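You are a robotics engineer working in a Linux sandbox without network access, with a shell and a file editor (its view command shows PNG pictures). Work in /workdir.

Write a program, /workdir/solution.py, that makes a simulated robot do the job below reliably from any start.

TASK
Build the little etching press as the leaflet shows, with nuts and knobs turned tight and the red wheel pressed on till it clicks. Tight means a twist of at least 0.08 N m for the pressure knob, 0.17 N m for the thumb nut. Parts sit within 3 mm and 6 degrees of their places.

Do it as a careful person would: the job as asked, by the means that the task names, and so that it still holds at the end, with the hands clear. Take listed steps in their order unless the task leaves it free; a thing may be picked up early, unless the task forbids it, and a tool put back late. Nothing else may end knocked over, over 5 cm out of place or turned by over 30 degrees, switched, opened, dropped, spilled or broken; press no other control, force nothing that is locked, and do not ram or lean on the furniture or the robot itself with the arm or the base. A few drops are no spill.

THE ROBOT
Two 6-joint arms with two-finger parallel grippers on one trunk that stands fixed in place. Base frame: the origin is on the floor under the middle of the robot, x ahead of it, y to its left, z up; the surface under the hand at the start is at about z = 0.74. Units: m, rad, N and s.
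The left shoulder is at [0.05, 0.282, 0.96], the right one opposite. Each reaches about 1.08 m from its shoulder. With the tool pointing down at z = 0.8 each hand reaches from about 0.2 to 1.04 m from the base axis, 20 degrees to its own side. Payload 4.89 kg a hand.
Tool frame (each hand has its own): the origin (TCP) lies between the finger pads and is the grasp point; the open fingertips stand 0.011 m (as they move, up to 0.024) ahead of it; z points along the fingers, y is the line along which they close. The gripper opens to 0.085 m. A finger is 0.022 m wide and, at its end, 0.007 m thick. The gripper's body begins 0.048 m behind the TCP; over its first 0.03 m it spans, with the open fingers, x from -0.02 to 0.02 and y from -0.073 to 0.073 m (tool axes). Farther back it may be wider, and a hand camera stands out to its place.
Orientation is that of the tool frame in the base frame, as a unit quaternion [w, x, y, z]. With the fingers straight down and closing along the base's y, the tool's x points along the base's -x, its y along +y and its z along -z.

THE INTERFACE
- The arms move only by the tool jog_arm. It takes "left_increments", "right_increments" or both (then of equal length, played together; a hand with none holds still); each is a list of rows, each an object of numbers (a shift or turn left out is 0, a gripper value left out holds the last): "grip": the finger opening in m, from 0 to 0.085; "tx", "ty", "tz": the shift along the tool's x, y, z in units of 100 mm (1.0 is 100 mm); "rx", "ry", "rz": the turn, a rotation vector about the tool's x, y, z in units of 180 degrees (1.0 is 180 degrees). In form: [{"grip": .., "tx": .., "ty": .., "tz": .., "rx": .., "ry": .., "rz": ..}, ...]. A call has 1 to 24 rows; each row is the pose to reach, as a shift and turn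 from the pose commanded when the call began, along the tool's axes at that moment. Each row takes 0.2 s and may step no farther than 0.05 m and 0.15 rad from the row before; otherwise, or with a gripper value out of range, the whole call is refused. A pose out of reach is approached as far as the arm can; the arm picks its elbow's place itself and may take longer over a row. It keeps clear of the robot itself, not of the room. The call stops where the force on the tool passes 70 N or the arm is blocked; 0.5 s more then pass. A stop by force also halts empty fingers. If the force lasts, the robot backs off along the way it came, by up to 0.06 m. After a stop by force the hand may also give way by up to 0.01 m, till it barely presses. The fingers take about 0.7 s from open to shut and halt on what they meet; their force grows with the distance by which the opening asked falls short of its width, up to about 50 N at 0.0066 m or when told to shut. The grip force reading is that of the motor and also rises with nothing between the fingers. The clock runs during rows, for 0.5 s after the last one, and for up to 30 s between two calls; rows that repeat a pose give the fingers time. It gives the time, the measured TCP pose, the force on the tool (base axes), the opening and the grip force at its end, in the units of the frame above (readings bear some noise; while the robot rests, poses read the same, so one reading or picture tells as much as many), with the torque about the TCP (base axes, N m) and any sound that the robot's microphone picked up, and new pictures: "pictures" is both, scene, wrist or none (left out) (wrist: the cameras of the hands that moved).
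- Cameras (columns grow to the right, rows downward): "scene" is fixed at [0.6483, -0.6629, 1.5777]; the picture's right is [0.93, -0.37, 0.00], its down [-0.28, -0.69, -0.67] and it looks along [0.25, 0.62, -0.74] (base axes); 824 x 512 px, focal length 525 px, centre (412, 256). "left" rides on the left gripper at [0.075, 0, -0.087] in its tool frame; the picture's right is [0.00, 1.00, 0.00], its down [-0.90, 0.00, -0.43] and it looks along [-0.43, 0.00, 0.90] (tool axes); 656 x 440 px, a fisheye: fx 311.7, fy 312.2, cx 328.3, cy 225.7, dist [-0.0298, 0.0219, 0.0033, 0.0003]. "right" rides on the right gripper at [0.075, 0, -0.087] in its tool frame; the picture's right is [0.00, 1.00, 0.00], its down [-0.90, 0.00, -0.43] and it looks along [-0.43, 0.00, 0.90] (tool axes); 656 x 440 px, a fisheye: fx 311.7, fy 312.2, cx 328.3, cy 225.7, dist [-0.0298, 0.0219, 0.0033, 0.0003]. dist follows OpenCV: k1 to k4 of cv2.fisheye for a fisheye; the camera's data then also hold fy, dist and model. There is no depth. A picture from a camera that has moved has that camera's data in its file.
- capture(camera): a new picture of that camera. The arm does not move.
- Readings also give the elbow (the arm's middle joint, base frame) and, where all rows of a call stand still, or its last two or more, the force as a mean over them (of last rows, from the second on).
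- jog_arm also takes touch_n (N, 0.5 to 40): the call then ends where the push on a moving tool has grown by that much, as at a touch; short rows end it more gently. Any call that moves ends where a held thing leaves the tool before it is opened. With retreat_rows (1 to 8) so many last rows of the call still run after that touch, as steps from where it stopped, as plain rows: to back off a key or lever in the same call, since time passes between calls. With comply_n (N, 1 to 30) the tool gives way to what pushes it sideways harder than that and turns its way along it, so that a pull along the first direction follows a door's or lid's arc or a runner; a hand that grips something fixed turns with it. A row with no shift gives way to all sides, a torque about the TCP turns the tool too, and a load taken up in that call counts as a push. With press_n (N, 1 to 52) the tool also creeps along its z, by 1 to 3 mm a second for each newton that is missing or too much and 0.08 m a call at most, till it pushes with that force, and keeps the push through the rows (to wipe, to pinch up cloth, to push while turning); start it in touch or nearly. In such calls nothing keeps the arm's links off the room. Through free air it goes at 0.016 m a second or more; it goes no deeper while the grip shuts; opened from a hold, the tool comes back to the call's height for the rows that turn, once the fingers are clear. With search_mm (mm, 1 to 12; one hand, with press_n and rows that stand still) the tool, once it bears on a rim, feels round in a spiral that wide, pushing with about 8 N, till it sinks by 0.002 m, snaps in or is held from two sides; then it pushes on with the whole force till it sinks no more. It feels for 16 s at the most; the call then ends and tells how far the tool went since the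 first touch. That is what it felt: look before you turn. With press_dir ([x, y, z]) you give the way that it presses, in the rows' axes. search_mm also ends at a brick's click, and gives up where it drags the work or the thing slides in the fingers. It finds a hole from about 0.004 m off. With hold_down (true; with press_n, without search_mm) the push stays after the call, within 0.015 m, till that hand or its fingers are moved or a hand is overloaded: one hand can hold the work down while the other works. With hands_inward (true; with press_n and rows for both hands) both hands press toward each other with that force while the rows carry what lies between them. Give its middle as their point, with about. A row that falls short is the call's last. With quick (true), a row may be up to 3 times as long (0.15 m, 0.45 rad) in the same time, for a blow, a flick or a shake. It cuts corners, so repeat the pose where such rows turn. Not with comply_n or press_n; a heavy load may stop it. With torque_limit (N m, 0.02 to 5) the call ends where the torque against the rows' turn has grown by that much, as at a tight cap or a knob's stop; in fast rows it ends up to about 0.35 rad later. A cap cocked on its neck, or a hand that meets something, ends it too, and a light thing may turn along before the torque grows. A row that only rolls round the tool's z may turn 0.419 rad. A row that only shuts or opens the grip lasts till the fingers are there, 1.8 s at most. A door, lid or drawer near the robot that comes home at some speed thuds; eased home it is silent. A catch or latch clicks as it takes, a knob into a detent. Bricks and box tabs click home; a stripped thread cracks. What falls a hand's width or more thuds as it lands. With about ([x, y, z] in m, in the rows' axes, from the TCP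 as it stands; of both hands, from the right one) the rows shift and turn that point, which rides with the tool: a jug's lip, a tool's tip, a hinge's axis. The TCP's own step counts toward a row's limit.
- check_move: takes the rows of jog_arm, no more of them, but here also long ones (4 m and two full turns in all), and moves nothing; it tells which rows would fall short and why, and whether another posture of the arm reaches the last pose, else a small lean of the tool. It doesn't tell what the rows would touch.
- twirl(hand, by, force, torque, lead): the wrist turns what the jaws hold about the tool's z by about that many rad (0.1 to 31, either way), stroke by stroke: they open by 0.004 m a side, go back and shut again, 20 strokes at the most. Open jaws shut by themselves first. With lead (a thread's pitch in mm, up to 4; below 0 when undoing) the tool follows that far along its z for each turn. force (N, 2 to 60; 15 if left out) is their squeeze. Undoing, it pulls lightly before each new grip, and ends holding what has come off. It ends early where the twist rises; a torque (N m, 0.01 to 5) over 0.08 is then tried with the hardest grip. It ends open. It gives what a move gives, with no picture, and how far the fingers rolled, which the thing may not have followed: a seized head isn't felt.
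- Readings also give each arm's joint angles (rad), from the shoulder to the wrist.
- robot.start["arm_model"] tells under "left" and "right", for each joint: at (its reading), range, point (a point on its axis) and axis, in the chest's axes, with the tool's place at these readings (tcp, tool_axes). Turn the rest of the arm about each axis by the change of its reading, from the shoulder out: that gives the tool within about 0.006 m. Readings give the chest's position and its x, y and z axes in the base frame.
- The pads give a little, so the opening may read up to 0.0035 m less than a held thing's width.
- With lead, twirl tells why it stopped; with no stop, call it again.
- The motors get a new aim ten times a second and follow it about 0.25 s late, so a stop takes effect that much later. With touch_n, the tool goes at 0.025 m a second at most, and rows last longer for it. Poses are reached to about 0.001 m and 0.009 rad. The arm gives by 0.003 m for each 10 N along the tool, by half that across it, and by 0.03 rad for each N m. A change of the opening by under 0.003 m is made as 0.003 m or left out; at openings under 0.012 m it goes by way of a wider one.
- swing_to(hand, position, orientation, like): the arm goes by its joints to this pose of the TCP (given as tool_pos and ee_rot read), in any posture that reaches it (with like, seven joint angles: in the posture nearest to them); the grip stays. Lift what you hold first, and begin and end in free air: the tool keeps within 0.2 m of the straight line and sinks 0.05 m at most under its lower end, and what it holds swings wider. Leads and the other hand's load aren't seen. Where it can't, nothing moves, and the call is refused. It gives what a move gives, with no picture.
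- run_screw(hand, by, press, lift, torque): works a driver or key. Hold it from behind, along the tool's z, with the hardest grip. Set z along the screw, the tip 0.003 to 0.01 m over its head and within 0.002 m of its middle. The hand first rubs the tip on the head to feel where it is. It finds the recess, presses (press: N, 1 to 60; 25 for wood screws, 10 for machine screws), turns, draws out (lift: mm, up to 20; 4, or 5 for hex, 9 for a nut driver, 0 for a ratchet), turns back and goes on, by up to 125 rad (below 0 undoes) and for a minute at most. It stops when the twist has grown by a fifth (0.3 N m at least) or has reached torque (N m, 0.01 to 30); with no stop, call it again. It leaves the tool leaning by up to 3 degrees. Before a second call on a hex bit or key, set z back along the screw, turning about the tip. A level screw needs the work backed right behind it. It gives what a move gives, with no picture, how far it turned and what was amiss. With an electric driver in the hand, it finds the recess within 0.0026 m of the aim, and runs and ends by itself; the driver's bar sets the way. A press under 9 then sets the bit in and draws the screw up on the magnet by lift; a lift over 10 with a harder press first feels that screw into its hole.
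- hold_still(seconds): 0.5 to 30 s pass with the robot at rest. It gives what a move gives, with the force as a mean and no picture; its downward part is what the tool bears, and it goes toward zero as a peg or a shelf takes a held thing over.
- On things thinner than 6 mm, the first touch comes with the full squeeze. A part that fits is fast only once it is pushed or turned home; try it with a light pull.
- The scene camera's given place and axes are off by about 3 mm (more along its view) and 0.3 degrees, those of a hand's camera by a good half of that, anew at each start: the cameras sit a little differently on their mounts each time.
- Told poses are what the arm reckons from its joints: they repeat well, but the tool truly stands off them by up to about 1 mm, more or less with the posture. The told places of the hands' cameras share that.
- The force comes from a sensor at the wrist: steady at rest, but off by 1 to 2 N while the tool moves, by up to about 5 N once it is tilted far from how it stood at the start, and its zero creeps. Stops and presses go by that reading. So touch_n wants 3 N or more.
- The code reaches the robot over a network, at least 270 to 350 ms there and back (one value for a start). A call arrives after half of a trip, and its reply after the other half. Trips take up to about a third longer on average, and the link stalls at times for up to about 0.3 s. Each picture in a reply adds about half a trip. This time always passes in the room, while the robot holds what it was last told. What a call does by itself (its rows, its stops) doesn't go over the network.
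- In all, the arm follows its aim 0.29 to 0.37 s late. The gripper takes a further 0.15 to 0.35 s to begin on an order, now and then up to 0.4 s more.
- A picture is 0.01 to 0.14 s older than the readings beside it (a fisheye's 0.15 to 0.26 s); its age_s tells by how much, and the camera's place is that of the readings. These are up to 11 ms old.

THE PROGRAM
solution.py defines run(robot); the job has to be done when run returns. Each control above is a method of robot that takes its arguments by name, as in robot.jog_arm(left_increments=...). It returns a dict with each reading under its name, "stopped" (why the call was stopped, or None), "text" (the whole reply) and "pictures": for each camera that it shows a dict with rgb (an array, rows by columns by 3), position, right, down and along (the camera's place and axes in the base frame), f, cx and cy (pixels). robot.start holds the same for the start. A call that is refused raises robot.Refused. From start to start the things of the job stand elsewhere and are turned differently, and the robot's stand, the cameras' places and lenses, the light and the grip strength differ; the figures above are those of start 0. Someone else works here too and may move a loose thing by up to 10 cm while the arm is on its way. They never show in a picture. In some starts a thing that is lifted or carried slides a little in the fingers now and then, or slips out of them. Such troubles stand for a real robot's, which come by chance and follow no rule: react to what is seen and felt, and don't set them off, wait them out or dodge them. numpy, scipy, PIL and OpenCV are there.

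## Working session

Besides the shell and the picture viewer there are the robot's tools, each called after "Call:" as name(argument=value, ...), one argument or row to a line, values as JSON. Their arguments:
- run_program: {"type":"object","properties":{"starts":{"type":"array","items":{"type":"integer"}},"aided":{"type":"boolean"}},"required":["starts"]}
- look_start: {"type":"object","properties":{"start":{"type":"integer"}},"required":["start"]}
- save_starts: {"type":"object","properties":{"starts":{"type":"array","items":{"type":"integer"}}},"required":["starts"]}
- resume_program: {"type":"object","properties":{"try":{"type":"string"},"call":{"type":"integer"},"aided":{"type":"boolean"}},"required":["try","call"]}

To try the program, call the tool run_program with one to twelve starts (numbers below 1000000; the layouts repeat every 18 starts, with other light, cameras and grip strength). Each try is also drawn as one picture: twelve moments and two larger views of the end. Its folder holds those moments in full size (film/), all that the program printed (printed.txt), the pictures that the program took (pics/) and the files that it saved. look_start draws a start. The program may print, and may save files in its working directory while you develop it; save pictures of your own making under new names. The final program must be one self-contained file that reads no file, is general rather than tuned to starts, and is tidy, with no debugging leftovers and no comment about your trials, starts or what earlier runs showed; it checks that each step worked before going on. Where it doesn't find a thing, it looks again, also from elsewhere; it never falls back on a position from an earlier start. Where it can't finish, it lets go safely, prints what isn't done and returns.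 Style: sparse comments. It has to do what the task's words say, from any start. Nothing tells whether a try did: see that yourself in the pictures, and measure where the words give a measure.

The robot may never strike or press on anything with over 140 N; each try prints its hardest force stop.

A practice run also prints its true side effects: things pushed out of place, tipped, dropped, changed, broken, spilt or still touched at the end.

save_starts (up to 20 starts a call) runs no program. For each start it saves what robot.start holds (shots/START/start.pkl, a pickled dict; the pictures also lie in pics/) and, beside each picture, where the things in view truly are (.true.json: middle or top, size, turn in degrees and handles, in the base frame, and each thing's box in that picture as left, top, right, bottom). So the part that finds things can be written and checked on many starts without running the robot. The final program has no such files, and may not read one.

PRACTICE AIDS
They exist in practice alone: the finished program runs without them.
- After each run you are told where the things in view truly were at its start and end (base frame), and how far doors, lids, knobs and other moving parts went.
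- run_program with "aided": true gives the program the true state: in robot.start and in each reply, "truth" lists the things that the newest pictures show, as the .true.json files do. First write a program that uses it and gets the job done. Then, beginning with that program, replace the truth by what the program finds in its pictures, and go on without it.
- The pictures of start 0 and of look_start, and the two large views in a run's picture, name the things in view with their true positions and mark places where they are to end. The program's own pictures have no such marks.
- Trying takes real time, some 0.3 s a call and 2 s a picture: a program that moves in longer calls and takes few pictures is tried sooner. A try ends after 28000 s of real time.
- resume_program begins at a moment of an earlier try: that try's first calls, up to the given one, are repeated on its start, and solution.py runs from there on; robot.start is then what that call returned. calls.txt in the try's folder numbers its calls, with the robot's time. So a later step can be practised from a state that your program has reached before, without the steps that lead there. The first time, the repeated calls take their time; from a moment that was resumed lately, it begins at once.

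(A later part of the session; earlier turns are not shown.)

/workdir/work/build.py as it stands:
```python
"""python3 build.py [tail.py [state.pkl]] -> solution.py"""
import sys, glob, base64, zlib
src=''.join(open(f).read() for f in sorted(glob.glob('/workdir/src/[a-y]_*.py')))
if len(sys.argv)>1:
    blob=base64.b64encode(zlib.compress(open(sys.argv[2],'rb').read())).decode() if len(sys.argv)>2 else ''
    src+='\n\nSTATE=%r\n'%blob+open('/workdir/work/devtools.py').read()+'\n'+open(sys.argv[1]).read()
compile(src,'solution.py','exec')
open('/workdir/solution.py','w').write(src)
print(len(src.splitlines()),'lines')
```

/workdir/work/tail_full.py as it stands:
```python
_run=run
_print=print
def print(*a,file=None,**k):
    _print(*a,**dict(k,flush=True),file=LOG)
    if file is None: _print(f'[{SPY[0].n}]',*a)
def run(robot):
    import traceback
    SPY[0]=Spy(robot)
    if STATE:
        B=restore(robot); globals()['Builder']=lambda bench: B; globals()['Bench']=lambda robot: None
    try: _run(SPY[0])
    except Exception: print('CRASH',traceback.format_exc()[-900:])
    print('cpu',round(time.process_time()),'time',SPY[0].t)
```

```bash
cd /workdir; cat src/i_screw.py src/j_build.py; cat work/devtools.py
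```

```text
# ---------------------------------------------------------------- turning nuts and knobs

class Stroke:
    """A grip on a nut or knob, and the angles between which the hand can turn with it."""

    def __init__(self, arm, grip, width, first, last):
        self.arm, self.grip, self.width, self.first, self.last = arm, grip, width, first, last
        self.loose, self.upright = width + 0.009, grip[2, 2] < -0.995

    def hand(self, seat, degrees):
        return seat @ pose(R=turn(Z, degrees)) @ self.grip

    def path(self, seat, start, end, step, lead=0.0):
        return [self.hand(shifted(seat, Z * lead * (a - start) / 360), a)
                for a in np.linspace(start, end, int(abs(end - start) / step) + 2)[1:]]

    def angle(self, seat):
        """Where in its sweep the hand stands."""
        middle = (self.first + self.last) / 2
        return middle + np.degrees(rotvec(self.arm.T[:3, :3] @ self.hand(seat, middle)[:3, :3].T))[2]

    def go_back(self, seat, closing=None):
        """Opens the fingers and turns back to the start of the sweep."""
        back = self.path(seat, self.angle(seat), self.first, 24 if self.upright else 16)
        self.arm.follow([self.arm.aim] + back + back[-1:] * 2, self.loose, closing=closing, quick=True)

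    def twist(self, seat):
        """How hard the thread resists the hand, about its own axis."""
        return (self.arm.torque + np.cross(self.arm.T[:3, 3] - seat[:3, 3], self.arm.force))[2]


def plan_stroke(arms, room, kind, seat):
    """The arm and grip with the best sweep about a seat, or None."""
    grips, widths, costs = grips_of(kind)
    angles = np.arange(-360, 361, 10)
    spins = np.array([seat @ pose(R=turn(Z, a)) for a in angles])

    def longest(ok):
        runs = [list(run) for good, run in itertools.groupby(range(len(ok)), lambda k: ok[k]) if good]
        run = max(runs, key=len, default=[0])
        extra = max(0, len(run) - 31) // 2
        return run[extra:extra + 31]

    def worth(option):
        return option[0] + 40 / len(longest(option[3]))

    options = []
    for arm, g in itertools.product(arms, np.nonzero(grips[:, 2, 2] < -0.75)[0]):
        ease = strain(arm, spins @ grips[g], Z * 0.02)
        roll = np.abs(arm.joints_for(spins @ grips[g])[:, 5])
        off_axis = np.linalg.norm(grips[g][:2, 3]) / 0.01
        options.append([costs[g] + off_axis + 0.3 * ease.min(), arm, g, np.isfinite(ease) & (roll < 2.7), False])
    for _ in range(60):
        best = min(options, key=worth)
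        _, arm, g, ok, checked = best
        run = longest(ok)
        if len(run) < 5:
            break
        if checked:
            return Stroke(arm, grips[g], widths[g], angles[run[-1]], angles[run[0]])
        for k in np.nonzero(ok[:36])[0]:
            if min(room.clearance(spins[k] @ grips[g], widths[g] + more) for more in (0, 0.009)) < 1.3 * MM:
                ok[k::36] = False
        best[4] = True
    return None


def tighten(stroke, seat, torque):
    """Turns on in small steps with the hardest grip. Gives the turns made, and whether the twist came up to this torque.

    A twist counts only by as much as it drops when the fingers let go."""
    arm = stroke.arm
    stroke.go_back(seat)
    zero, tight = stroke.twist(seat), False
    for degrees in np.arange(stroke.first - 3, stroke.last, -3.5)[:18]:
        if arm.opening:
            arm.grip(0)
        arm.follow([stroke.hand(seat, degrees)] * 2)
        loaded = stroke.twist(seat)
        note("tighten", stroke.first - degrees, loaded - zero, arm.force, arm.reply.get("heard"))
        if loaded - zero > torque:
            arm.grip(stroke.loose)
            zero = stroke.twist(seat)
            note("let go", loaded - zero, arm.force)
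            tight = loaded - zero > 0.9 * torque
            if tight:
                break
    return (stroke.first - degrees) / 360, tight


def screw_down(bench, part, step):
    """Turns down a nut or knob that stands on its thread. Gives the arm that did it, and whether it came tight."""
    stroke = plan_stroke(bench.arms, bench.room(part), part.kind, bench.P @ step.home)
    if stroke is None:
        raise Trouble("no hand can turn it")
    arm, height = stroke.arm, (inverse(bench.P) @ part.T)[2, 3] - step.home[2, 3]
    standing = shifted(step.home, Z * height)
    note("stroke plan", arm.name, angle(stroke.grip[:3, 2], -Z), stroke.grip[:3, 3] / MM, stroke.first, stroke.last)
    view = bench.go(arm, arm.drawn_in(shifted(stroke.hand(bench.P @ standing, stroke.first), Z * 0.03)), stroke.loose, True)
    guess = bench.sight([view], part) @ standing
    seat, support = refit([view], part.kind, guess, twist((X, Y), (), 0.7), bench.things(part), (5, 3))
    note("standing", support, (seat[:3, 3] - guess[:3, 3]) / MM, view=view, shapes=[part.kind.shape.at(seat)], others=bench.things(part))
    seat = pose((seat if support > 0.3 else guess)[:3, 3], bench.P[:3, :3])
    arm.move(shifted(stroke.hand(seat, stroke.first), Z * 0.02))
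    arm.move(stroke.hand(seat, stroke.first), 0.015, touch_n=8)
    turns, tight = height / step.pitch, False
    while turns > -3 and not tight:
        stroke.go_back(seat, stroke.width - 0.0055)
        lead, pace = step.pitch * (turns > 0), 24 if stroke.upright else 11
        free_to = max(stroke.last, stroke.first - 360 * max(0, turns - 0.1))
        path = stroke.path(seat, stroke.first, free_to, pace, lead)
        if free_to > stroke.last:
            path += stroke.path(shifted(seat, Z * lead * (free_to - stroke.first) / 360), free_to, stroke.last, 7, lead)
        stopped = arm.follow(path, torque_limit=0.1, quick=True)
        done = max(stroke.first - stroke.angle(seat), 20) / 360
        turns, seat = turns - done, shifted(seat, -Z * lead * done)
        note("stroke", turns, arm.width / MM, arm.force, stroke.twist(seat), stopped and stopped[30:70], arm.reply.get("heard"))
        if stopped and turns < 0.6:
            done, tight = tighten(stroke, seat, step.torque)
            turns -= done
    arm.grip(stroke.loose)
    arm.move(shifted(arm.aim, Z * 0.025), 0.02)
    return arm, tight


# ---------------------------------------------------------------- building

class Step:
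    """A part's place in the press and the straight way to it, in mm.

    A nut or knob comes to rest short of its place; it has a pitch, and a torque to reach."""

    def __init__(self, kind, place, way, short=0.0, pitch=0.0, torque=0.0):
        self.kind, self.home, self.way = kind, pose(np.array(place) * MM), way * MM
        self.seat, self.pitch, self.torque = shifted(self.home, unit(way) * short * MM), pitch * MM, torque
        self.play = twist((X, Y), (Z,), 2, 1.5) if kind.racked else twist((unit(way),), (), 2)

    def stop(self, P):
        spare = (0.014, 0.007, 0.004) if self.kind.racked else (0.007, 0.004)
        return Stop(P @ self.seat @ self.kind.alike, P[:3, :3] @ self.way, spare)


STEPS = ([Step(FRAME, (x, 0, 0), Z * 153) for x in (45, -45)]
         + [Step(DRIVE_ROLLER, (0, 0, 34), Z * 99), Step(BED, (0, 0, 50), Z * 75),
            Step(GREY_FELT, (0, 0, 58), Z * 67), Step(CREAM_FELT, (0, 0, 63), Z * 62),
            Step(TOP_ROLLER, (0, 0, 84), Z * 49)]
         + [Step(BLOCK, (x, 0, 90.3), Z * 35) for x in (45, -45)]
         + [Step(BAR, (x, 0, 119), Z * 33) for x in (45, -45)]
         + [Step(NUT, (j * 45, k * 40, 131), Z * 16, 5.8, 1.0, 0.27) for j, k in PAIRS[::-1]]
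         + [Step(KNOB, (x, 0, 114), Z * 17, 7.2, 1.25, 0.19) for x in (45, -45)]
         + [Step(WHEEL, (-65, 0, 34), -X * 23)])


def pickup(part):
    return Stop(part.T @ part.kind.alike, part.way, (0.016, 0.008, 0.004))


def perched(view, T):
    """Whether the ends of the bed slant as they do when it lies on top of a guide."""
    ends = Wire(np.array([[(-26, y, 8), (26, y, 8)] for y in (-105, 105)]) * MM)
    flat, *rolled = (fit([view], ends, T @ pose(Z * abs(roll) / 2 * MM, turn(Y, roll)), twist((Y, Z), (), 2),
                         reaches=(5, 3), step=MM)[1] for roll in (0, 5.6, -5.6))
    note("perched", flat, *rolled)
    return max(rolled) > flat + 0.05


class Builder:
    def __init__(self, bench):
        self.bench, self.todo, self.failures, self.in_doubt = bench, list(STEPS), 0, True

    def choices(self, kind):
        """The grips of a kind; after a failure their order is shaken up."""
        grips, widths, costs = grips_of(kind)
        return grips, widths, costs + np.random.default_rng(self.failures).random(len(costs)) * self.failures

    def room_at(self, step, part):
        """The room as it will be when a step is due."""
        earlier = (s.kind.shape.at(self.bench.P @ s.home) for s in self.todo[:self.todo.index(step)])
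        return Room(sum(earlier, self.bench.things(part) + KEEP_OUT.at(self.bench.B)))

    def plan(self, room, part, *stops):
        return plan_grip(self.bench.arms, room, self.choices(part.kind), [pickup(part), *stops])

    def plan_aside(self, part):
        """A move to a free spot from where the part can go to its seat, or else one that at least turns it over."""
        bench, kind = self.bench, part.kind
        step = next(step for step in self.todo if step.kind is kind)
        room, later = bench.room(part), self.room_at(step, part)
        rests = [rest[0] for rest in rests_of(kind)][kind is KNOB:]
        other_rests = [rest for rest in rests if angle(rest[2, :3], part.T[2, :3]) > 45]
        for rest, final in [(rests[0], True)] + [(rest, False) for rest in other_rests]:
            for poses in bench.free_places(part, rest):
                for _ in range(3):
                    plan = poses and self.plan(room, part, Stop(poses, Z * HOVER, (0.012, 0.006)))
                    if not plan:
                        break
                    there = Part(kind, plan.visits[1].T)
                    if not final or self.plan(later, there, step.stop(bench.P)):
                        return plan
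                    poses = [T for T in poses if gap(T, there.T)[1] > 0.6]
        return None

    def move_aside(self, part):
        plan = self.plan_aside(part)
        if plan:
            note("aside", part.kind.name, plan.cost, plan.arm.name, [angle((v.T @ plan.grip)[:3, 2], -Z) for v in plan.visits], apply(inverse(self.bench.B), plan.visits[1].T[:3, 3]) / MM, angle(plan.visits[1].T[:3, 2], Z))
            pick(self.bench, part, plan)
            set_down(self.bench, plan.arm, plan.visits[1])
        return plan is not None

    def make_room(self):
        """Moves away the parts that the growing press would hem in."""
        for step in {step.kind: step for step in self.todo[2:]}.values():
            for part in self.bench.loose(step.kind):
                if BASE.at(self.bench.P).distance(part.middle[None])[0] < 0.06 and not part.kind.racked:
                    if not self.plan(self.room_at(step, part), part):
                        self.move_aside(part)

    def choose(self, step):
        """The handiest part for a step and the plan for it. Rearranges the parts where there is none."""
        bench, moved = self.bench, []
        for _ in range(5):
            parts = bench.loose(step.kind)
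            if not parts:
                raise Trouble("it is not to be seen")
            options = [(part, self.plan(bench.room(part), part, step.stop(bench.P))) for part in parts]
            part, plan = min(options, key=lambda option: option[1].cost if option[1] else np.inf)
            if plan:
                note("plan", part.kind.name, plan.cost, plan.arm.name, [round(angle((v.T @ plan.grip)[:3, 2], -Z)) for v in plan.visits], plan.grip[:3, 3] / MM, [round(v.opening / MM) for v in plan.visits])
                return part, plan
            neighbours = [p for p in bench.loose() if p not in parts + moved and p.kind.size < 0.11
                          and p.shape.distance(apply(part.T, part.kind.skin)).min() < 0.05]
            moved.append(next((p for p in parts + neighbours if self.move_aside(p)), None))
            if moved[-1] is None:
                break
        raise Trouble("no hand can get at it")

    def inspect(self, arm, part, place):
        """The part's pose and that of its place as the hand's camera sees both; None if the part isn't there."""
        bench, views = self.bench, [arm.view()]
        for side in (1, -1, 0):
            part.T = bench.P @ place
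            seat = bench.sight(views, part) @ place
            T, support = refit(views, part.kind, seat, self.todo[0].play, bench.things(part), (6, 4, 3))
            note("inspect", support, (T[:3, 3] - seat[:3, 3]) / MM, np.degrees(gap(T, seat)[1]), view=views[-1], shapes=[part.kind.shape.at(T)], others=bench.things(part))
            if support > 0.24:
                return T, seat
            if side:
                above = pose(seat[:3, 3] * [1, 1, 0] + [-0.03, side * 0.04, 0.97], DOWN)
                views = views[side > 0:] + [bench.go(arm, arm.drawn_in(above), WIDE_OPEN, True)]
        return None

    def insert(self, part, step, plan):
        """Puts the held part in its seat, and moves it again where it is seen to sit off."""
        bench, arm, visit = self.bench, plan.arm, plan.visits[1]
        place = inverse(bench.P) @ visit.T
        arm.clicked = False
        for _ in range(4):
            visit = visit._replace(T=bench.P @ place)
            view = bring(bench, arm, visit)
            if not still_suits(bench, arm, visit):
                raise Trouble("it has slid too far in the fingers")
            if lower(arm, bench.sight([view], part) @ place, visit.way):
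                break
        else:
            raise Trouble("it does not go in")
        if step.kind is WHEEL:
            self.press_on(arm, unit(visit.way))
        for limit in (1.7, 2.0, 2.3, 2.6) if part.kind.racked else (2.8, 2.8):
            grip, width = part.grip, part.width
            if step.kind is BED:
                wag(arm)
            release(arm, visit)
            seen = self.inspect(arm, part, place)
            if seen is None:
                raise Trouble("it is not to be seen in its seat")
            far, wide = gap(*seen)
            level = step.kind is not BED or not perched(arm.view(), seen[0])
            if far < limit * MM and wide < 0.045 and level or step.kind is WHEEL:
                part.T = bench.P @ place
                part.built = True
                return
            part.T = seen[0]
            bench.go(arm, shifted(part.T @ grip, visit.way), visit.opening)
            close_on(arm, part, grip, width)
            lift(arm, unit(visit.way) * 0.008)
            if not lower(arm, seen[1], unit(visit.way) * 0.008):
                break
        raise Trouble("it does not sit right")

    def press_on(self, arm, out):
        """Pushes the wheel on, harder and harder, till it clicks. The other hand helps before the press would slide."""
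        start, helper = arm.T[:3, 3], self.bench.other(arm)
        for force in (14, 20, 26, 31, 36, 41, 46, 52):
            if arm.clicked:
                break
            if force == 41:
                self.hold_down(helper)
            arm.press(-out, force, 4)
            note("pushed", force, (arm.T[:3, 3] - start) / MM, arm.force, arm.reply.get("heard"))
            if (start - arm.T[:3, 3]) @ out > 0.015:
                break
        if helper.opening == 0:
            lift(helper, Z * 0.06)
            self.bench.park(helper)
        if not arm.clicked:
            raise Trouble("it does not click")

    def hold_down(self, arm):
        """Leans the shut fingers on the nearer end of the bed."""
        bench = self.bench
        spot = apply(bench.P, np.array([0, -91 * arm.side, 58]) * MM)
        leans = (turn(Y, -lean) @ turn(X, 8 * arm.side) @ DOWN for lean in (0, 8, 15, 22))
        hands = (pose(spot - R[:, 2] * tip_of(0), R) for R in leans)
        hand = next((T for T in hands if arm.reaches(T) and arm.reaches(shifted(T, Z * 0.06))), None)
        bench.travel(arm, None if hand is None else shifted(hand, Z * 0.06), 0.0)
        arm.move(shifted(hand, -Z * 0.004), 0.015, touch_n=6)
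        arm.press(-Z, 30, 6, hold_down=True)
        note("held down", (arm.T - hand)[:3, 3] / MM, arm.force)

    def install(self, step):
        bench = self.bench
        part = next((p for p in bench.parts if p.built and p.kind is step.kind
                     and gap(p.T, bench.P @ step.seat)[0] < 0.02), None)
        if part is None:
            part, plan = self.choose(step)
            pick(bench, part, plan)
            self.insert(part, step, plan)
        if step.pitch:
            arm, tight = screw_down(bench, part, step)
            seen = self.inspect(arm, part, step.home)
            if seen is None:
                bench.parts.remove(part)
                raise Trouble("it is not to be seen on its thread")
            if not tight or gap(*seen)[0] > 3 * MM:
                part.T = bench.P @ step.home @ inverse(seen[1]) @ seen[0]
                raise Trouble("it is not screwed down tight")

    def free_hands(self):
        """Puts back what a hand still holds, and takes the hands out of the way."""
        bench = self.bench
        for arm in bench.arms:
            if holds(arm):
                set_down(bench, arm, arm.part.origin)
            elif arm.part:
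                bench.parts.remove(arm.part)
                arm.part = None
            elif arm.opening < arm.width - 0.002:
                arm.grip(arm.width + 0.008)
        for arm in bench.arms if bench.surveys else ():
            try:
                bench.park(arm)
            except Trouble:
                arm.move(shifted(arm.aim, Z * 0.08), 0.02, touch_n=15)
                bench.park(arm)

    def build(self):
        bench = self.bench
        while self.todo and self.failures < 5:
            step = self.todo[0]
            try:
                if self.in_doubt:
                    self.free_hands()
                    bench.take_stock([s.kind for s in STEPS[len(bench.parts) - len(bench.loose()):]], step)
                    if bench.B is None:
                        raise Trouble("the base is not to be seen")
                    self.in_doubt = False
                    self.make_room()
                note("step", len(STEPS) - len(self.todo), builder=self)
                self.install(step)
                self.todo, self.failures = self.todo[1:], 0
            except Trouble as trouble:
                print(f"{step.kind.name}: {trouble}")
                note("trouble", builder=self)
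                self.failures, self.in_doubt = self.failures + 1, not isinstance(trouble, Mistaken)

    def finish(self):
        """Leaves both hands empty and clear."""
        try:
            self.free_hands()
        except Trouble as trouble:
            print(f"Clearing the hands: {trouble}")
            for arm in filter(holds, self.bench.arms):
                arm.move(shifted(arm.aim, -Z * (arm.aim[2, 3] - self.bench.B[2, 3] - TABLE_TOP)), touch_n=6)
                release(arm, Visit(None, Z * 0.08, arm.width + 0.008))


def run(robot):
    builder = Builder(Bench(robot))
    builder.build()
    builder.finish()
    print("Not done: " + ", ".join(step.kind.name for step in builder.todo) if builder.todo else "The press is built.")
import pickle, base64, zlib, time
np.set_printoptions(precision=2,suppress=True,linewidth=170)
class Spy:
    def __init__(s,robot): s.robot=robot; s.start=robot.start; s.Refused=robot.Refused; s.n=0; s.loud=False; s.t=robot.start['time_s']
    def __getattr__(s,name):
        f=getattr(s.robot,name)
        def call(**kw):
            r=f(**kw); s.n+=1; s.t=r.get('time_s',s.t)
            if s.loud: print('   #',s.n,name,{k:(len(v) if isinstance(v,list) and 'incr' in k else v) for k,v in kw.items()},'\n     ',' | '.join(l for l in r['text'].splitlines() if not l.startswith(('chest','left_joint','right_joint','left_elbow','right_elbow','left joints','right joints','left_ee','right_ee','time_s')) and not l.startswith('left_' if 'right_increments' in kw or kw.get('hand')=='right' else 'right_')))
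            return r
        return call
def pack_view(v): return dict(camera=getattr(v,'camera',None),T=v.T,tool=getattr(v,'tool',None),focal=v.focal,centre=v.centre,lens=v.lens,rgb=v.rgb.astype(np.uint8))
def overlay(view, shapes, zoom=3, pad=14, others=None, gamma=0.8, step=1.5e-3, size=(640,480)):
    pts=[view.project(s.outline(view,sum(shapes[:k]+shapes[k+1:],others) if others else (sum((shapes[:k]+shapes[k+1:])[1:],(shapes[:k]+shapes[k+1:])[0]) if len(shapes)>1 else None),step)[0]) for k,s in enumerate(shapes)]
    allp=np.vstack(pts)
    if not len(allp): allp=np.array([[0,0],[655,439.]])
    lo=np.maximum(allp.min(0)-pad,0).astype(int); hi=np.minimum(allp.max(0)+pad,view.rgb.shape[1::-1]).astype(int)
    zoom=min(size[0]/(hi-lo)[0],size[1]/(hi-lo)[1],6)
    im=(255*(view.rgb[lo[1]:hi[1],lo[0]:hi[0]]/255)**gamma).astype(np.uint8)
    im=cv2.resize(im,None,fx=zoom,fy=zoom,interpolation=cv2.INTER_CUBIC)
    for k,p in enumerate(pts):
        for u in (p-lo+0.5)*zoom-0.5: cv2.circle(im,(int(u[0]*16),int(u[1]*16)),10,[(0,255,0),(255,0,255),(0,255,255),(255,0,0)][k%4],-1,cv2.LINE_AA,4)
    return im
SPY=[None]; COUNT=[0]; LOG=open('log.txt','w')
def note(*words,view=None,shapes=None,others=None,builder=None,survey=None):
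    n=SPY[0].n if SPY[0] else 0
    t0=time.process_time()
    print(f'[{n} {SPY[0].t if SPY[0] else 0:.0f}s]',*[f'{w:.2f}' if isinstance(w,(float,np.floating)) else w for w in words],flush=True,file=LOG)
    if view is not None:
        COUNT[0]+=1
        cv2.imwrite(f'o_{n:03d}_{COUNT[0]:03d}_{words[0]}.jpg',overlay(view,shapes,others=others)[...,::-1],[1,92])
        pickle.dump(dict(pack_view(view),rgb=cv2.imencode('.jpg',view.rgb.astype(np.uint8),[1,97])[1],hand=view.hand.solids,shapes=[s.solids for s in shapes],others=others and others.solids),open(f'v_{n:03d}_{COUNT[0]:03d}_{words[0]}.pkl','wb'))
    if builder is not None: dump(builder,'_'.join(map(str,words)))
    if survey is not None: pickle.dump([dict(pack_view(v),rgb=cv2.imencode('.jpg',v.rgb.astype(np.uint8),[1,97])[1]) for v in survey],open(f'survey_{n:03d}.pkl','wb'))
KINDS={k.name:k for k in (FRAME,DRIVE_ROLLER,TOP_ROLLER,BED,GREY_FELT,CREAM_FELT,BLOCK,BAR,NUT,KNOB,WHEEL)}
def dump(B,name):
    b=B.bench
    d=dict(P=b.P,B=b.B,surveys=b.surveys,todo=len(B.todo),failures=B.failures,in_doubt=B.in_doubt or name=='trouble',
           parts=[(p.kind.name,{k:(tuple(v) if k=='origin' and v else v) for k,v in p.__dict__.items() if k!='kind'}) for p in b.parts],
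           arms=[dict(aim=a.aim,mount=a.mount,root=a.root,limits=a.limits,opening=a.opening,clicked=a.clicked,part=None if a.part is None else b.parts.index(a.part)) for a in b.arms],n=SPY[0].n)
    pickle.dump(d,open(f'st_{SPY[0].n:03d}_{name}.pkl','wb'))
def restore(robot,d=None):
    d=d or pickle.loads(zlib.decompress(base64.b64decode(STATE)))
    spy=SPY[0]=Spy(robot); spy.n=d['n']
    b=object.__new__(Bench); b.P,b.B,b.surveys=d['P'],d['B'],d['surveys']; b.parts=[]; b.arms=[]
    for name,v in d['parts']:
        p=Part(KINDS[name],None); p.__dict__.update(v); b.parts.append(p)
        if p.origin: p.origin=Visit(*p.origin)
    for name,v in zip(('left','right'),d['arms']):
        a=object.__new__(Arm); a.robot,a.name,a.side=spy,name,1 if name=='right' else -1
        a.clicked=False; a.__dict__.update(v); a.part=None if v['part'] is None else b.parts[v['part']]; a.read(robot.start); b.arms.append(a)
    B=Builder(b); B.todo=STEPS[len(STEPS)-d['todo']:]; B.failures,B.in_doubt=d['failures'],d['in_doubt']
    return B
```

```bash
cd /workdir/work; python3 build.py tail_full.py; ls /workdir/runs | tail -5; df -h /workdir | tail -1; cat lg.sh; cat ed.py
```

```text
1868 lines
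024_start41
024_start42
024_start43
024_start44
024_start45
/dev/vda        252G  4.0G   78G   5% /
#!/bin/bash
# lg.sh run from_step to_step
awk "/\] step $2\$/{p=1} /\] step $3\$/{p=0} p" /workdir/runs/$1/log.txt | grep -v "\] found" | sed 's/ *the force on the tool changed by as mu[a-z]*/ TOUCH/;s/ *the torque grew by the amount asked; th[a-z]*/ TORQUE/;s/stopped in row . ([a-z]* hand): //;s/; the commanded.*//' | cut -c1-130
def sub(f,a,b,n=1):
    f='/workdir/'+f; s=open(f).read(); assert s.count(a)>=1,(f,a); open(f,'w').write(s.replace(a,b) if n==0 else s.replace(a,b,n))
def cut(f,a,b,new):
    f='/workdir/'+f; s=open(f).read(); i=s.index(a); j=s.index(b,i) if b else len(s); open(f,'w').write(s[:i]+new+s[j:])
```

Call:
run_program(
  starts=[1007,1036,1056,1075,1048,1052,47,50,51,52],
)

```text
start 1007: the program ran to its end; ended at 1636 s after 515 calls; force stops 0; side effects: none; picture: runs/029_start1007/film.png
truly, at the start (base frame, m): drive roller middle [0.906, -0.161, 0.765], turned -90.0 degrees; top roller middle [0.915, -0.231, 0.765], turned -90.0 degrees; press bed middle [0.867, 0.28, 0.761], turned -90.0 degrees; grey press felt middle [0.778, 0.28, 0.759], turned -90.0 degrees; cream press felt middle [0.693, 0.28, 0.759], turned -90.0 degrees; side frame middle [0.95, 0.345, 0.809], turned -90.0 degrees; bearing block middle [0.708, 0.07, 0.76], turned 130.0 degrees; bridge bar middle [0.807, -0.216, 0.755], turned -75.0 degrees; side frame middle [0.95, 0.21, 0.809], turned -90.0 degrees; bearing block middle [0.697, -0.043, 0.76], turned 31.0 degrees; bridge bar middle [0.836, -0.298, 0.755], turned 5.0 degrees; thumb nut middle [0.748, -0.11, 0.755], turned 105.0 degrees; thumb nut middle [0.853, -0.354, 0.755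], turned -167.0 degrees; thumb nut middle [0.786, -0.343, 0.755], turned -25.0 degrees; thumb nut middle [0.642, -0.307, 0.755], turned -32.0 degrees; pressure knob middle [0.68, -0.123, 0.759], turned -119.0 degrees
truly, at the end (base frame, m): drive roller middle [0.838, 0.01, 0.795], turned -90.0 degrees; top roller middle [0.845, 0.01, 0.845], turned -90.0 degrees; press bed middle [0.845, 0.01, 0.815], turned -90.0 degrees; grey press felt middle [0.845, 0.011, 0.821], turned -90.0 degrees; cream press felt middle [0.845, 0.009, 0.826], turned -90.0 degrees; side frame middle [0.8, 0.01, 0.821], turned -90.0 degrees; bearing block middle [0.89, 0.01, 0.862], turned 90.0 degrees; bridge bar middle [0.8, 0.01, 0.886], turned 90.0 degrees; side frame middle [0.89, 0.01, 0.821], turned -90.0 degrees; bearing block middle [0.801, 0.01, 0.862], turned 90.0 degrees; bridge bar middle [0.891, 0.009, 0.886], turned 90.0 degrees; thumb nut middle [0.891, -0.03, 0.899], turned 113.0 degrees; thumb nut middle [0.801, -0.03, 0.899], turned -145.0 degrees; thumb nut middle [0.801, 0.05, 0.899], turned 11.0 degrees; thumb nut middle [0.891, 0.05, 0.899], turned -7.0 degrees; pressure knob middle [0.891, 0.009, 0.898], turned -158.0 degrees
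[515] The press is built.
[515] cpu 127 time 1635.4

start 1036: the program ran to its end; ended at 1936 s after 658 calls; force stops 0; side effects: none; picture: runs/029_start1036/film.png
truly, at the start (base frame, m): drive roller middle [0.906, -0.161, 0.765], turned -90.0 degrees; top roller middle [0.915, -0.231, 0.765], turned -90.0 degrees; press bed middle [0.867, 0.28, 0.761], turned -90.0 degrees; grey press felt middle [0.778, 0.28, 0.759], turned -90.0 degrees; cream press felt middle [0.693, 0.28, 0.759], turned -90.0 degrees; side frame middle [0.95, 0.345, 0.809], turned -90.0 degrees; bearing block middle [0.65, -0.343, 0.76], turned 1.0 degrees; bridge bar middle [0.803, -0.18, 0.755], turned -90.0 degrees; side frame middle [0.95, 0.21, 0.809], turned -90.0 degrees; bearing block middle [0.75, 0.049, 0.76], turned 110.0 degrees; bridge bar middle [0.652, -0.25, 0.755], turned 92.0 degrees; thumb nut middle [0.722, 0.005, 0.755], turned -89.0 degrees; thumb nut middle [0.667, 0.038, 0.755], turned 35.0 degrees; thumb nut middle [0.631, -0.141, 0.748], turned 74.0 degrees; thumb nut middle [0.861, -0.288, 0.755], turned 107.0 degrees; pressure knob middle [0.685, -0.024, 0.759], turned 61.0 degrees
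truly, at the end (base frame, m): drive roller middle [0.837, 0.011, 0.795], turned -90.0 degrees; top roller middle [0.845, 0.01, 0.845], turned -90.0 degrees; press bed middle [0.845, 0.011, 0.815], turned -90.0 degrees; grey press felt middle [0.845, 0.011, 0.821], turned -90.0 degrees; cream press felt middle [0.846, 0.01, 0.826], turned -90.0 degrees; side frame middle [0.8, 0.011, 0.821], turned -90.0 degrees; bearing block middle [0.89, 0.011, 0.862], turned -90.0 degrees; bridge bar middle [0.8, 0.011, 0.886], turned -90.0 degrees; side frame middle [0.89, 0.011, 0.821], turned -90.0 degrees; bearing block middle [0.8, 0.011, 0.862], turned 90.0 degrees; bridge bar middle [0.89, 0.011, 0.886], turned 90.0 degrees; thumb nut middle [0.89, -0.03, 0.899], turned -104.0 degrees; thumb nut middle [0.89, 0.05, 0.899], turned 42.0 degrees; thumb nut middle [0.8, -0.029, 0.899], turned 5.0 degrees; thumb nut middle [0.8, 0.051, 0.899], turned 148.0 degrees; pressure knob middle [0.89, 0.011, 0.898], turned 156.0 degrees
[41] side frame: the left arm was stopped in row 3 (left hand): the held thing left the tool; the commanded pose is now the measured one
[68] side frame: the left arm was stopped in row 6 (left hand): the held thing left the tool; the commanded pose is now the measured one
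[170] bearing block: it is not where it was
[658] The press is built.
[658] cpu 189 time 1936.3

start 1056: the program ran to its end; ended at 1671 s after 552 calls; force stops 0; side effects: none; picture: runs/029_start1056/film.png
truly, at the start (base frame, m): drive roller middle [0.906, -0.211, 0.765], turned -90.0 degrees; top roller middle [0.915, -0.281, 0.765], turned -90.0 degrees; press bed middle [0.867, 0.23, 0.761], turned -90.0 degrees; grey press felt middle [0.778, 0.23, 0.759], turned -90.0 degrees; cream press felt middle [0.693, 0.23, 0.759], turned -90.0 degrees; side frame middle [0.95, 0.295, 0.809], turned -90.0 degrees; bearing block middle [0.709, 0.069, 0.76], turned -147.0 degrees; bridge bar middle [0.649, -0.115, 0.755], turned -48.0 degrees; side frame middle [0.95, 0.16, 0.809], turned -90.0 degrees; bearing block middle [0.73, 0.017, 0.76], turned -100.0 degrees; bridge bar middle [0.763, -0.39, 0.755], turned 111.0 degrees; thumb nut middle [0.689, -0.003, 0.755], turned 104.0 degrees; thumb nut middle [0.644, -0.272, 0.755], turned 32.0 degrees; thumb nut middle [0.844, -0.409, 0.755], turned -176.0 degrees; thumb nut middle [0.755, -0.125, 0.755], turned -170.0 degrees; pressure knob middle [0.72, -0.199, 0.759], turned -168.0 degrees
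truly, at the end (base frame, m): drive roller middle [0.837, -0.039, 0.795], turned -91.0 degrees; top roller middle [0.845, -0.04, 0.845], turned -91.0 degrees; press bed middle [0.846, -0.039, 0.815], turned -90.0 degrees; grey press felt middle [0.846, -0.038, 0.821], turned -90.0 degrees; cream press felt middle [0.846, -0.04, 0.826], turned -90.0 degrees; side frame middle [0.8, -0.039, 0.821], turned -90.0 degrees; bearing block middle [0.89, -0.04, 0.862], turned -90.0 degrees; bridge bar middle [0.89, -0.04, 0.886], turned 90.0 degrees; side frame middle [0.89, -0.04, 0.821], turned -90.0 degrees; bearing block middle [0.8, -0.039, 0.862], turned -90.0 degrees; bridge bar middle [0.8, -0.039, 0.886], turned -90.0 degrees; thumb nut middle [0.8, 0.001, 0.899], turned 110.0 degrees; thumb nut middle [0.89, 0.0, 0.899], turned 54.0 degrees; thumb nut middle [0.8, -0.079, 0.899], turned -143.0 degrees; thumb nut middle [0.89, -0.08, 0.899], turned -167.0 degrees; pressure knob middle [0.89, -0.04, 0.898], turned 153.0 degrees
[138] bridge bar: the right arm was stopped in row 3 (right hand): the held thing left the tool; the commanded pose is now the measured one
[164] bridge bar: the right arm was stopped in row 4 (right hand): the held thing left the tool; the commanded pose is now the measured one
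[552] The press is built.
[552] cpu 185 time 1670.9

start 1075: the program ran to its end; ended at 1669 s after 543 calls; force stops 0; side effects: none; picture: runs/029_start1075/film.png
truly, at the start (base frame, m): drive roller middle [0.906, -0.061, 0.765], turned -90.0 degrees; top roller middle [0.915, -0.131, 0.765], turned -90.0 degrees; press bed middle [0.867, 0.38, 0.761], turned -90.0 degrees; grey press felt middle [0.778, 0.38, 0.759], turned -90.0 degrees; cream press felt middle [0.693, 0.38, 0.759], turned -90.0 degrees; side frame middle [0.95, 0.445, 0.809], turned -90.0 degrees; bearing block middle [0.649, 0.131, 0.76], turned -51.0 degrees; bridge bar middle [0.744, 0.122, 0.755], turned 82.0 degrees; side frame middle [0.95, 0.31, 0.809], turned -90.0 degrees; bearing block middle [0.629, -0.116, 0.753], turned 162.0 degrees; bridge bar middle [0.803, -0.218, 0.755], turned -90.0 degrees; thumb nut middle [0.631, -0.045, 0.749], turned -129.0 degrees; thumb nut middle [0.848, -0.228, 0.755], turned 61.0 degrees; thumb nut middle [0.749, -0.09, 0.755], turned -76.0 degrees; thumb nut middle [0.71, -0.143, 0.755], turned -118.0 degrees; pressure knob middle [0.708, 0.045, 0.759], turned 142.0 degrees
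truly, at the end (base frame, m): drive roller middle [0.837, 0.11, 0.795], turned -90.0 degrees; top roller middle [0.844, 0.109, 0.845], turned -90.0 degrees; press bed middle [0.846, 0.109, 0.815], turned -90.0 degrees; grey press felt middle [0.844, 0.11, 0.821], turned -90.0 degrees; cream press felt middle [0.845, 0.109, 0.826], turned -90.0 degrees; side frame middle [0.8, 0.11, 0.821], turned 90.0 degrees; bearing block middle [0.89, 0.11, 0.862], turned -90.0 degrees; bridge bar middle [0.89, 0.11, 0.886], turned -90.0 degrees; side frame middle [0.89, 0.11, 0.821], turned -90.0 degrees; bearing block middle [0.8, 0.11, 0.862], turned 90.0 degrees; bridge bar middle [0.8, 0.11, 0.886], turned -90.0 degrees; thumb nut middle [0.8, 0.15, 0.899], turned -138.0 degrees; thumb nut middle [0.8, 0.07, 0.899], turned 99.0 degrees; thumb nut middle [0.89, 0.15, 0.899], turned -55.0 degrees; thumb nut middle [0.89, 0.07, 0.899], turned -97.0 degrees; pressure knob middle [0.8, 0.11, 0.898], turned -147.0 degrees
[226] thumb nut: the fingers did not take it as they should
[543] The press is built.
[543] cpu 163 time 1668.5

start 1048: the program ran to its end; ended at 1608 s after 498 calls; force stops 0; side effects: none; picture: runs/029_start1048/film.png
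truly, at the start (base frame, m): drive roller middle [0.906, -0.111, 0.765], turned -90.0 degrees; top roller middle [0.915, -0.181, 0.765], turned -90.0 degrees; press bed middle [0.867, 0.33, 0.761], turned -90.0 degrees; grey press felt middle [0.778, 0.33, 0.759], turned -90.0 degrees; cream press felt middle [0.693, 0.33, 0.759], turned -90.0 degrees; side frame middle [0.95, 0.395, 0.809], turned -90.0 degrees; bearing block middle [0.689, 0.218, 0.76], turned -8.0 degrees; bridge bar middle [0.695, -0.026, 0.755], turned 132.0 degrees; side frame middle [0.95, 0.26, 0.809], turned -90.0 degrees; bearing block middle [0.656, -0.21, 0.76], turned -136.0 degrees; bridge bar middle [0.765, -0.294, 0.755], turned 160.0 degrees; thumb nut middle [0.714, -0.105, 0.755], turned 123.0 degrees; thumb nut middle [0.834, -0.167, 0.755], turned 3.0 degrees; thumb nut middle [0.709, -0.196, 0.755], turned 102.0 degrees; thumb nut middle [0.65, -0.31, 0.755], turned 121.0 degrees; pressure knob middle [0.629, -0.113, 0.755], turned 147.0 degrees
truly, at the end (base frame, m): drive roller middle [0.837, 0.061, 0.795], turned -90.0 degrees; top roller middle [0.846, 0.06, 0.845], turned -89.0 degrees; press bed middle [0.846, 0.059, 0.815], turned -90.0 degrees; grey press felt middle [0.845, 0.061, 0.821], turned 90.0 degrees; cream press felt middle [0.847, 0.06, 0.826], turned -90.0 degrees; side frame middle [0.8, 0.06, 0.821], turned 91.0 degrees; bearing block middle [0.891, 0.061, 0.862], turned -90.0 degrees; bridge bar middle [0.891, 0.061, 0.886], turned 90.0 degrees; side frame middle [0.89, 0.061, 0.821], turned -90.0 degrees; bearing block middle [0.801, 0.06, 0.862], turned -89.0 degrees; bridge bar middle [0.8, 0.061, 0.886], turned -90.0 degrees; thumb nut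 middle [0.891, 0.101, 0.899], turned 149.0 degrees; thumb nut middle [0.8, 0.021, 0.899], turned -5.0 degrees; thumb nut middle [0.801, 0.101, 0.899], turned -171.0 degrees; thumb nut middle [0.89, 0.021, 0.899], turned 139.0 degrees; pressure knob middle [0.891, 0.061, 0.898], turned -179.0 degrees
[498] The press is built.
[498] cpu 116 time 1608.3

start 1052: the program ran to its end; ended at 1572 s after 495 calls; force stops 0; side effects: none; picture: runs/029_start1052/film.png
truly, at the start (base frame, m): drive roller middle [0.906, -0.061, 0.765], turned -90.0 degrees; top roller middle [0.915, -0.131, 0.765], turned -90.0 degrees; press bed middle [0.867, 0.38, 0.761], turned -90.0 degrees; grey press felt middle [0.778, 0.38, 0.759], turned -90.0 degrees; cream press felt middle [0.693, 0.38, 0.759], turned -90.0 degrees; side frame middle [0.95, 0.445, 0.809], turned -90.0 degrees; bearing block middle [0.759, 0.115, 0.76], turned -72.0 degrees; bridge bar middle [0.718, -0.001, 0.755], turned 176.0 degrees; side frame middle [0.95, 0.31, 0.809], turned -90.0 degrees; bearing block middle [0.757, 0.196, 0.76], turned -172.0 degrees; bridge bar middle [0.859, -0.233, 0.755], turned -141.0 degrees; thumb nut middle [0.677, 0.095, 0.755], turned -118.0 degrees; thumb nut middle [0.751, -0.075, 0.755], turned 22.0 degrees; thumb nut middle [0.63, -0.207, 0.752], turned 82.0 degrees; thumb nut middle [0.739, 0.07, 0.755], turned 169.0 degrees; pressure knob middle [0.803, -0.12, 0.759], turned -75.0 degrees
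truly, at the end (base frame, m): drive roller middle [0.837, 0.111, 0.795], turned -90.0 degrees; top roller middle [0.845, 0.11, 0.845], turned -90.0 degrees; press bed middle [0.845, 0.11, 0.815], turned -90.0 degrees; grey press felt middle [0.845, 0.11, 0.821], turned -90.0 degrees; cream press felt middle [0.846, 0.11, 0.826], turned -90.0 degrees; side frame middle [0.8, 0.11, 0.821], turned 90.0 degrees; bearing block middle [0.801, 0.11, 0.862], turned -90.0 degrees; bridge bar middle [0.89, 0.11, 0.886], turned 90.0 degrees; side frame middle [0.89, 0.11, 0.821], turned -90.0 degrees; bearing block middle [0.891, 0.11, 0.862], turned 90.0 degrees; bridge bar middle [0.8, 0.111, 0.886], turned -90.0 degrees; thumb nut middle [0.89, 0.15, 0.899], turned -127.0 degrees; thumb nut middle [0.8, 0.15, 0.899], turned 45.0 degrees; thumb nut middle [0.8, 0.07, 0.899], turned -127.0 degrees; thumb nut middle [0.89, 0.07, 0.899], turned 174.0 degrees; pressure knob middle [0.89, 0.11, 0.898], turned 60.0 degrees
[495] The press is built.
[495] cpu 149 time 1571.7

start 47: the program ran to its end; ended at 1840 s after 582 calls; force stops 0; side effects: none; picture: runs/029_start47/film.png
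truly, at the start (base frame, m): drive roller middle [0.906, -0.211, 0.765], turned -90.0 degrees; top roller middle [0.915, -0.281, 0.765], turned -90.0 degrees; press bed middle [0.867, 0.23, 0.761], turned -90.0 degrees; grey press felt middle [0.778, 0.23, 0.759], turned -90.0 degrees; cream press felt middle [0.693, 0.23, 0.759], turned -90.0 degrees; side frame middle [0.95, 0.295, 0.809], turned -90.0 degrees; bearing block middle [0.613, -0.055, 0.751], turned -61.0 degrees; bridge bar middle [0.803, -0.23, 0.755], turned -90.0 degrees; side frame middle [0.95, 0.16, 0.809], turned -90.0 degrees; bearing block middle [0.641, -0.29, 0.76], turned 45.0 degrees; bridge bar middle [0.803, -0.368, 0.755], turned -90.0 degrees; thumb nut middle [0.644, -0.141, 0.755], turned 47.0 degrees; thumb nut middle [0.647, -0.35, 0.755], turned -34.0 degrees; thumb nut middle [0.754, -0.065, 0.755], turned -78.0 degrees; thumb nut middle [0.705, -0.264, 0.755], turned -9.0 degrees; pressure knob middle [0.747, -0.121, 0.759], turned -72.0 degrees
truly, at the end (base frame, m): drive roller middle [0.85, -0.039, 0.795], turned -90.0 degrees; top roller middle [0.857, -0.039, 0.845], turned -90.0 degrees; press bed middle [0.858, -0.039, 0.815], turned -90.0 degrees; grey press felt middle [0.858, -0.039, 0.821], turned -90.0 degrees; cream press felt middle [0.858, -0.039, 0.826], turned -90.0 degrees; side frame middle [0.813, -0.039, 0.821], turned -90.0 degrees; bearing block middle [0.813, -0.039, 0.862], turned 90.0 degrees; bridge bar middle [0.903, -0.039, 0.886], turned -90.0 degrees; side frame middle [0.903, -0.039, 0.821], turned -90.0 degrees; bearing block middle [0.902, -0.039, 0.862], turned 90.0 degrees; bridge bar middle [0.813, -0.039, 0.886], turned 90.0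 degrees; thumb nut middle [0.903, 0.001, 0.899], turned 83.0 degrees; thumb nut middle [0.903, -0.079, 0.899], turned -11.0 degrees; thumb nut middle [0.813, -0.079, 0.899], turned -76.0 degrees; thumb nut middle [0.813, 0.001, 0.899], turned 7.0 degrees; pressure knob middle [0.813, -0.039, 0.898], turned -65.0 degrees
[453] pressure knob: the fingers met something on their way to it
[539] red wheel: it does not click
[582] The press is built.
[582] cpu 207 time 1840.3

start 50: the program ran to its end; ended at 1612 s after 532 calls; force stops 0; side effects: none; picture: runs/029_start50/film.png
truly, at the start (base frame, m): drive roller middle [0.906, -0.061, 0.765], turned -90.0 degrees; top roller middle [0.915, -0.131, 0.765], turned -90.0 degrees; press bed middle [0.867, 0.38, 0.761], turned -90.0 degrees; grey press felt middle [0.778, 0.38, 0.759], turned -90.0 degrees; cream press felt middle [0.693, 0.38, 0.759], turned -90.0 degrees; side frame middle [0.95, 0.445, 0.809], turned -90.0 degrees; bearing block middle [0.641, 0.027, 0.76], turned -179.0 degrees; bridge bar middle [0.759, -0.047, 0.755], turned 10.0 degrees; side frame middle [0.95, 0.31, 0.809], turned -90.0 degrees; bearing block middle [0.749, 0.028, 0.76], turned 143.0 degrees; bridge bar middle [0.797, -0.176, 0.755], turned 25.0 degrees; thumb nut middle [0.837, 0.244, 0.755], turned -54.0 degrees; thumb nut middle [0.696, 0.002, 0.755], turned 70.0 degrees; thumb nut middle [0.842, -0.248, 0.755], turned -150.0 degrees; thumb nut middle [0.749, -0.236, 0.755], turned -90.0 degrees; pressure knob middle [0.734, 0.115, 0.759], turned -82.0 degrees
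truly, at the end (base frame, m): drive roller middle [0.847, 0.113, 0.795], turned -90.0 degrees; top roller middle [0.855, 0.112, 0.845], turned -91.0 degrees; press bed middle [0.856, 0.111, 0.815], turned -90.0 degrees; grey press felt middle [0.855, 0.111, 0.821], turned -89.0 degrees; cream press felt middle [0.856, 0.112, 0.826], turned -89.0 degrees; side frame middle [0.81, 0.113, 0.821], turned 90.0 degrees; bearing block middle [0.81, 0.113, 0.862], turned 90.0 degrees; bridge bar middle [0.9, 0.113, 0.886], turned -91.0 degrees; side frame middle [0.9, 0.112, 0.821], turned -91.0 degrees; bearing block middle [0.9, 0.112, 0.862], turned 89.0 degrees; bridge bar middle [0.811, 0.113, 0.886], turned 90.0 degrees; thumb nut middle [0.9, 0.072, 0.899], turned -3.0 degrees; thumb nut middle [0.901, 0.152, 0.899], turned 91.0 degrees; thumb nut middle [0.81, 0.073, 0.899], turned -131.0 degrees; thumb nut middle [0.811, 0.153, 0.899], turned -55.0 degrees; pressure knob middle [0.811, 0.113, 0.898], turned -127.0 degrees
[490] red wheel: it does not click
[532] The press is built.
[532] cpu 155 time 1611.9

start 51: the program ran to its end; ended at 1976 s after 665 calls; force stops 0; side effects: none; picture: runs/029_start51/film.png
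truly, at the start (base frame, m): drive roller middle [0.906, -0.161, 0.765], turned -90.0 degrees; top roller middle [0.915, -0.231, 0.765], turned -90.0 degrees; press bed middle [0.867, 0.28, 0.761], turned -90.0 degrees; grey press felt middle [0.778, 0.28, 0.759], turned -90.0 degrees; cream press felt middle [0.693, 0.28, 0.759], turned -90.0 degrees; side frame middle [0.95, 0.345, 0.809], turned -90.0 degrees; bearing block middle [0.65, -0.071, 0.76], turned -71.0 degrees; bridge bar middle [0.729, -0.047, 0.755], turned -105.0 degrees; side frame middle [0.95, 0.21, 0.809], turned -90.0 degrees; bearing block middle [0.76, 0.091, 0.76], turned 172.0 degrees; bridge bar middle [0.796, -0.36, 0.755], turned 106.0 degrees; thumb nut middle [0.761, 0.151, 0.755], turned -170.0 degrees; thumb nut middle [0.813, -0.204, 0.755], turned -98.0 degrees; thumb nut middle [0.851, -0.308, 0.755], turned -37.0 degrees; thumb nut middle [0.658, -0.021, 0.755], turned -113.0 degrees; pressure knob middle [0.638, 0.048, 0.755], turned 131.0 degrees
truly, at the end (base frame, m): drive roller middle [0.838, 0.011, 0.795], turned -90.0 degrees; top roller middle [0.845, 0.01, 0.845], turned -90.0 degrees; press bed middle [0.847, 0.012, 0.815], turned -90.0 degrees; grey press felt middle [0.849, 0.005, 0.821], turned -80.0 degrees; cream press felt middle [0.846, 0.011, 0.826], turned -90.0 degrees; side frame middle [0.8, 0.011, 0.821], turned -90.0 degrees; bearing block middle [0.801, 0.011, 0.862], turned -90.0 degrees; bridge bar middle [0.801, 0.011, 0.886], turned -90.0 degrees; side frame middle [0.891, 0.011, 0.821], turned -89.0 degrees; bearing block middle [0.891, 0.011, 0.862], turned 91.0 degrees; bridge bar middle [0.891, 0.011, 0.886], turned 90.0 degrees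; thumb nut middle [0.891, -0.03, 0.899], turned 170.0 degrees; thumb nut middle [0.801, -0.03, 0.899], turned -85.0 degrees; thumb nut middle [0.801, 0.05, 0.899], turned -5.0 degrees; thumb nut middle [0.891, 0.05, 0.899], turned -89.0 degrees; pressure knob middle [0.801, 0.011, 0.898], turned 1.0 degrees
[122] cream felt: the fingers did not take it as they should
[146] cream felt: the fingers did not take it as they should
[665] The press is built.
[665] cpu 160 time 1975.5

start 52: the program ran to its end; ended at 1465 s after 492 calls; force stops 0; side effects: none; picture: runs/029_start52/film.png
truly, at the start (base frame, m): drive roller middle [0.906, -0.211, 0.765], turned -90.0 degrees; top roller middle [0.915, -0.281, 0.765], turned -90.0 degrees; press bed middle [0.867, 0.23, 0.761], turned -90.0 degrees; grey press felt middle [0.778, 0.23, 0.759], turned -90.0 degrees; cream press felt middle [0.693, 0.23, 0.759], turned -90.0 degrees; side frame middle [0.95, 0.295, 0.809], turned -90.0 degrees; bearing block middle [0.796, -0.241, 0.76], turned 137.0 degrees; bridge bar middle [0.703, 0.05, 0.755], turned -179.0 degrees; side frame middle [0.95, 0.16, 0.809], turned -90.0 degrees; bearing block middle [0.879, -0.389, 0.76], turned -172.0 degrees; bridge bar middle [0.823, -0.357, 0.755], turned 75.0 degrees; thumb nut middle [0.658, -0.39, 0.755], turned -124.0 degrees; thumb nut middle [0.694, -0.153, 0.755], turned -98.0 degrees; thumb nut middle [0.735, -0.082, 0.755], turned 25.0 degrees; thumb nut middle [0.743, -0.314, 0.755], turned 10.0 degrees; pressure knob middle [0.69, -0.33, 0.774], turned -90.0 degrees
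truly, at the end (base frame, m): drive roller middle [0.838, -0.04, 0.795], turned -90.0 degrees; top roller middle [0.845, -0.04, 0.845], turned -90.0 degrees; press bed middle [0.846, -0.039, 0.815], turned -90.0 degrees; grey press felt middle [0.846, -0.04, 0.821], turned -90.0 degrees; cream press felt middle [0.845, -0.04, 0.826], turned -90.0 degrees; side frame middle [0.801, -0.04, 0.821], turned -90.0 degrees; bearing block middle [0.8, -0.04, 0.862], turned -90.0 degrees; bridge bar middle [0.891, -0.04, 0.886], turned -90.0 degrees; side frame middle [0.89, -0.04, 0.821], turned -90.0 degrees; bearing block middle [0.891, -0.04, 0.862], turned -90.0 degrees; bridge bar middle [0.801, -0.04, 0.886], turned 90.0 degrees; thumb nut middle [0.8, -0.08, 0.899], turned -110.0 degrees; thumb nut middle [0.8, 0.0, 0.899], turned -100.0 degrees; thumb nut middle [0.89, 0.0, 0.899], turned 33.0 degrees; thumb nut middle [0.89, -0.08, 0.899], turned 28.0 degrees; pressure knob middle [0.891, -0.04, 0.898], turned -85.0 degrees
[492] The press is built.
[492] cpu 127 time 1464.8
```

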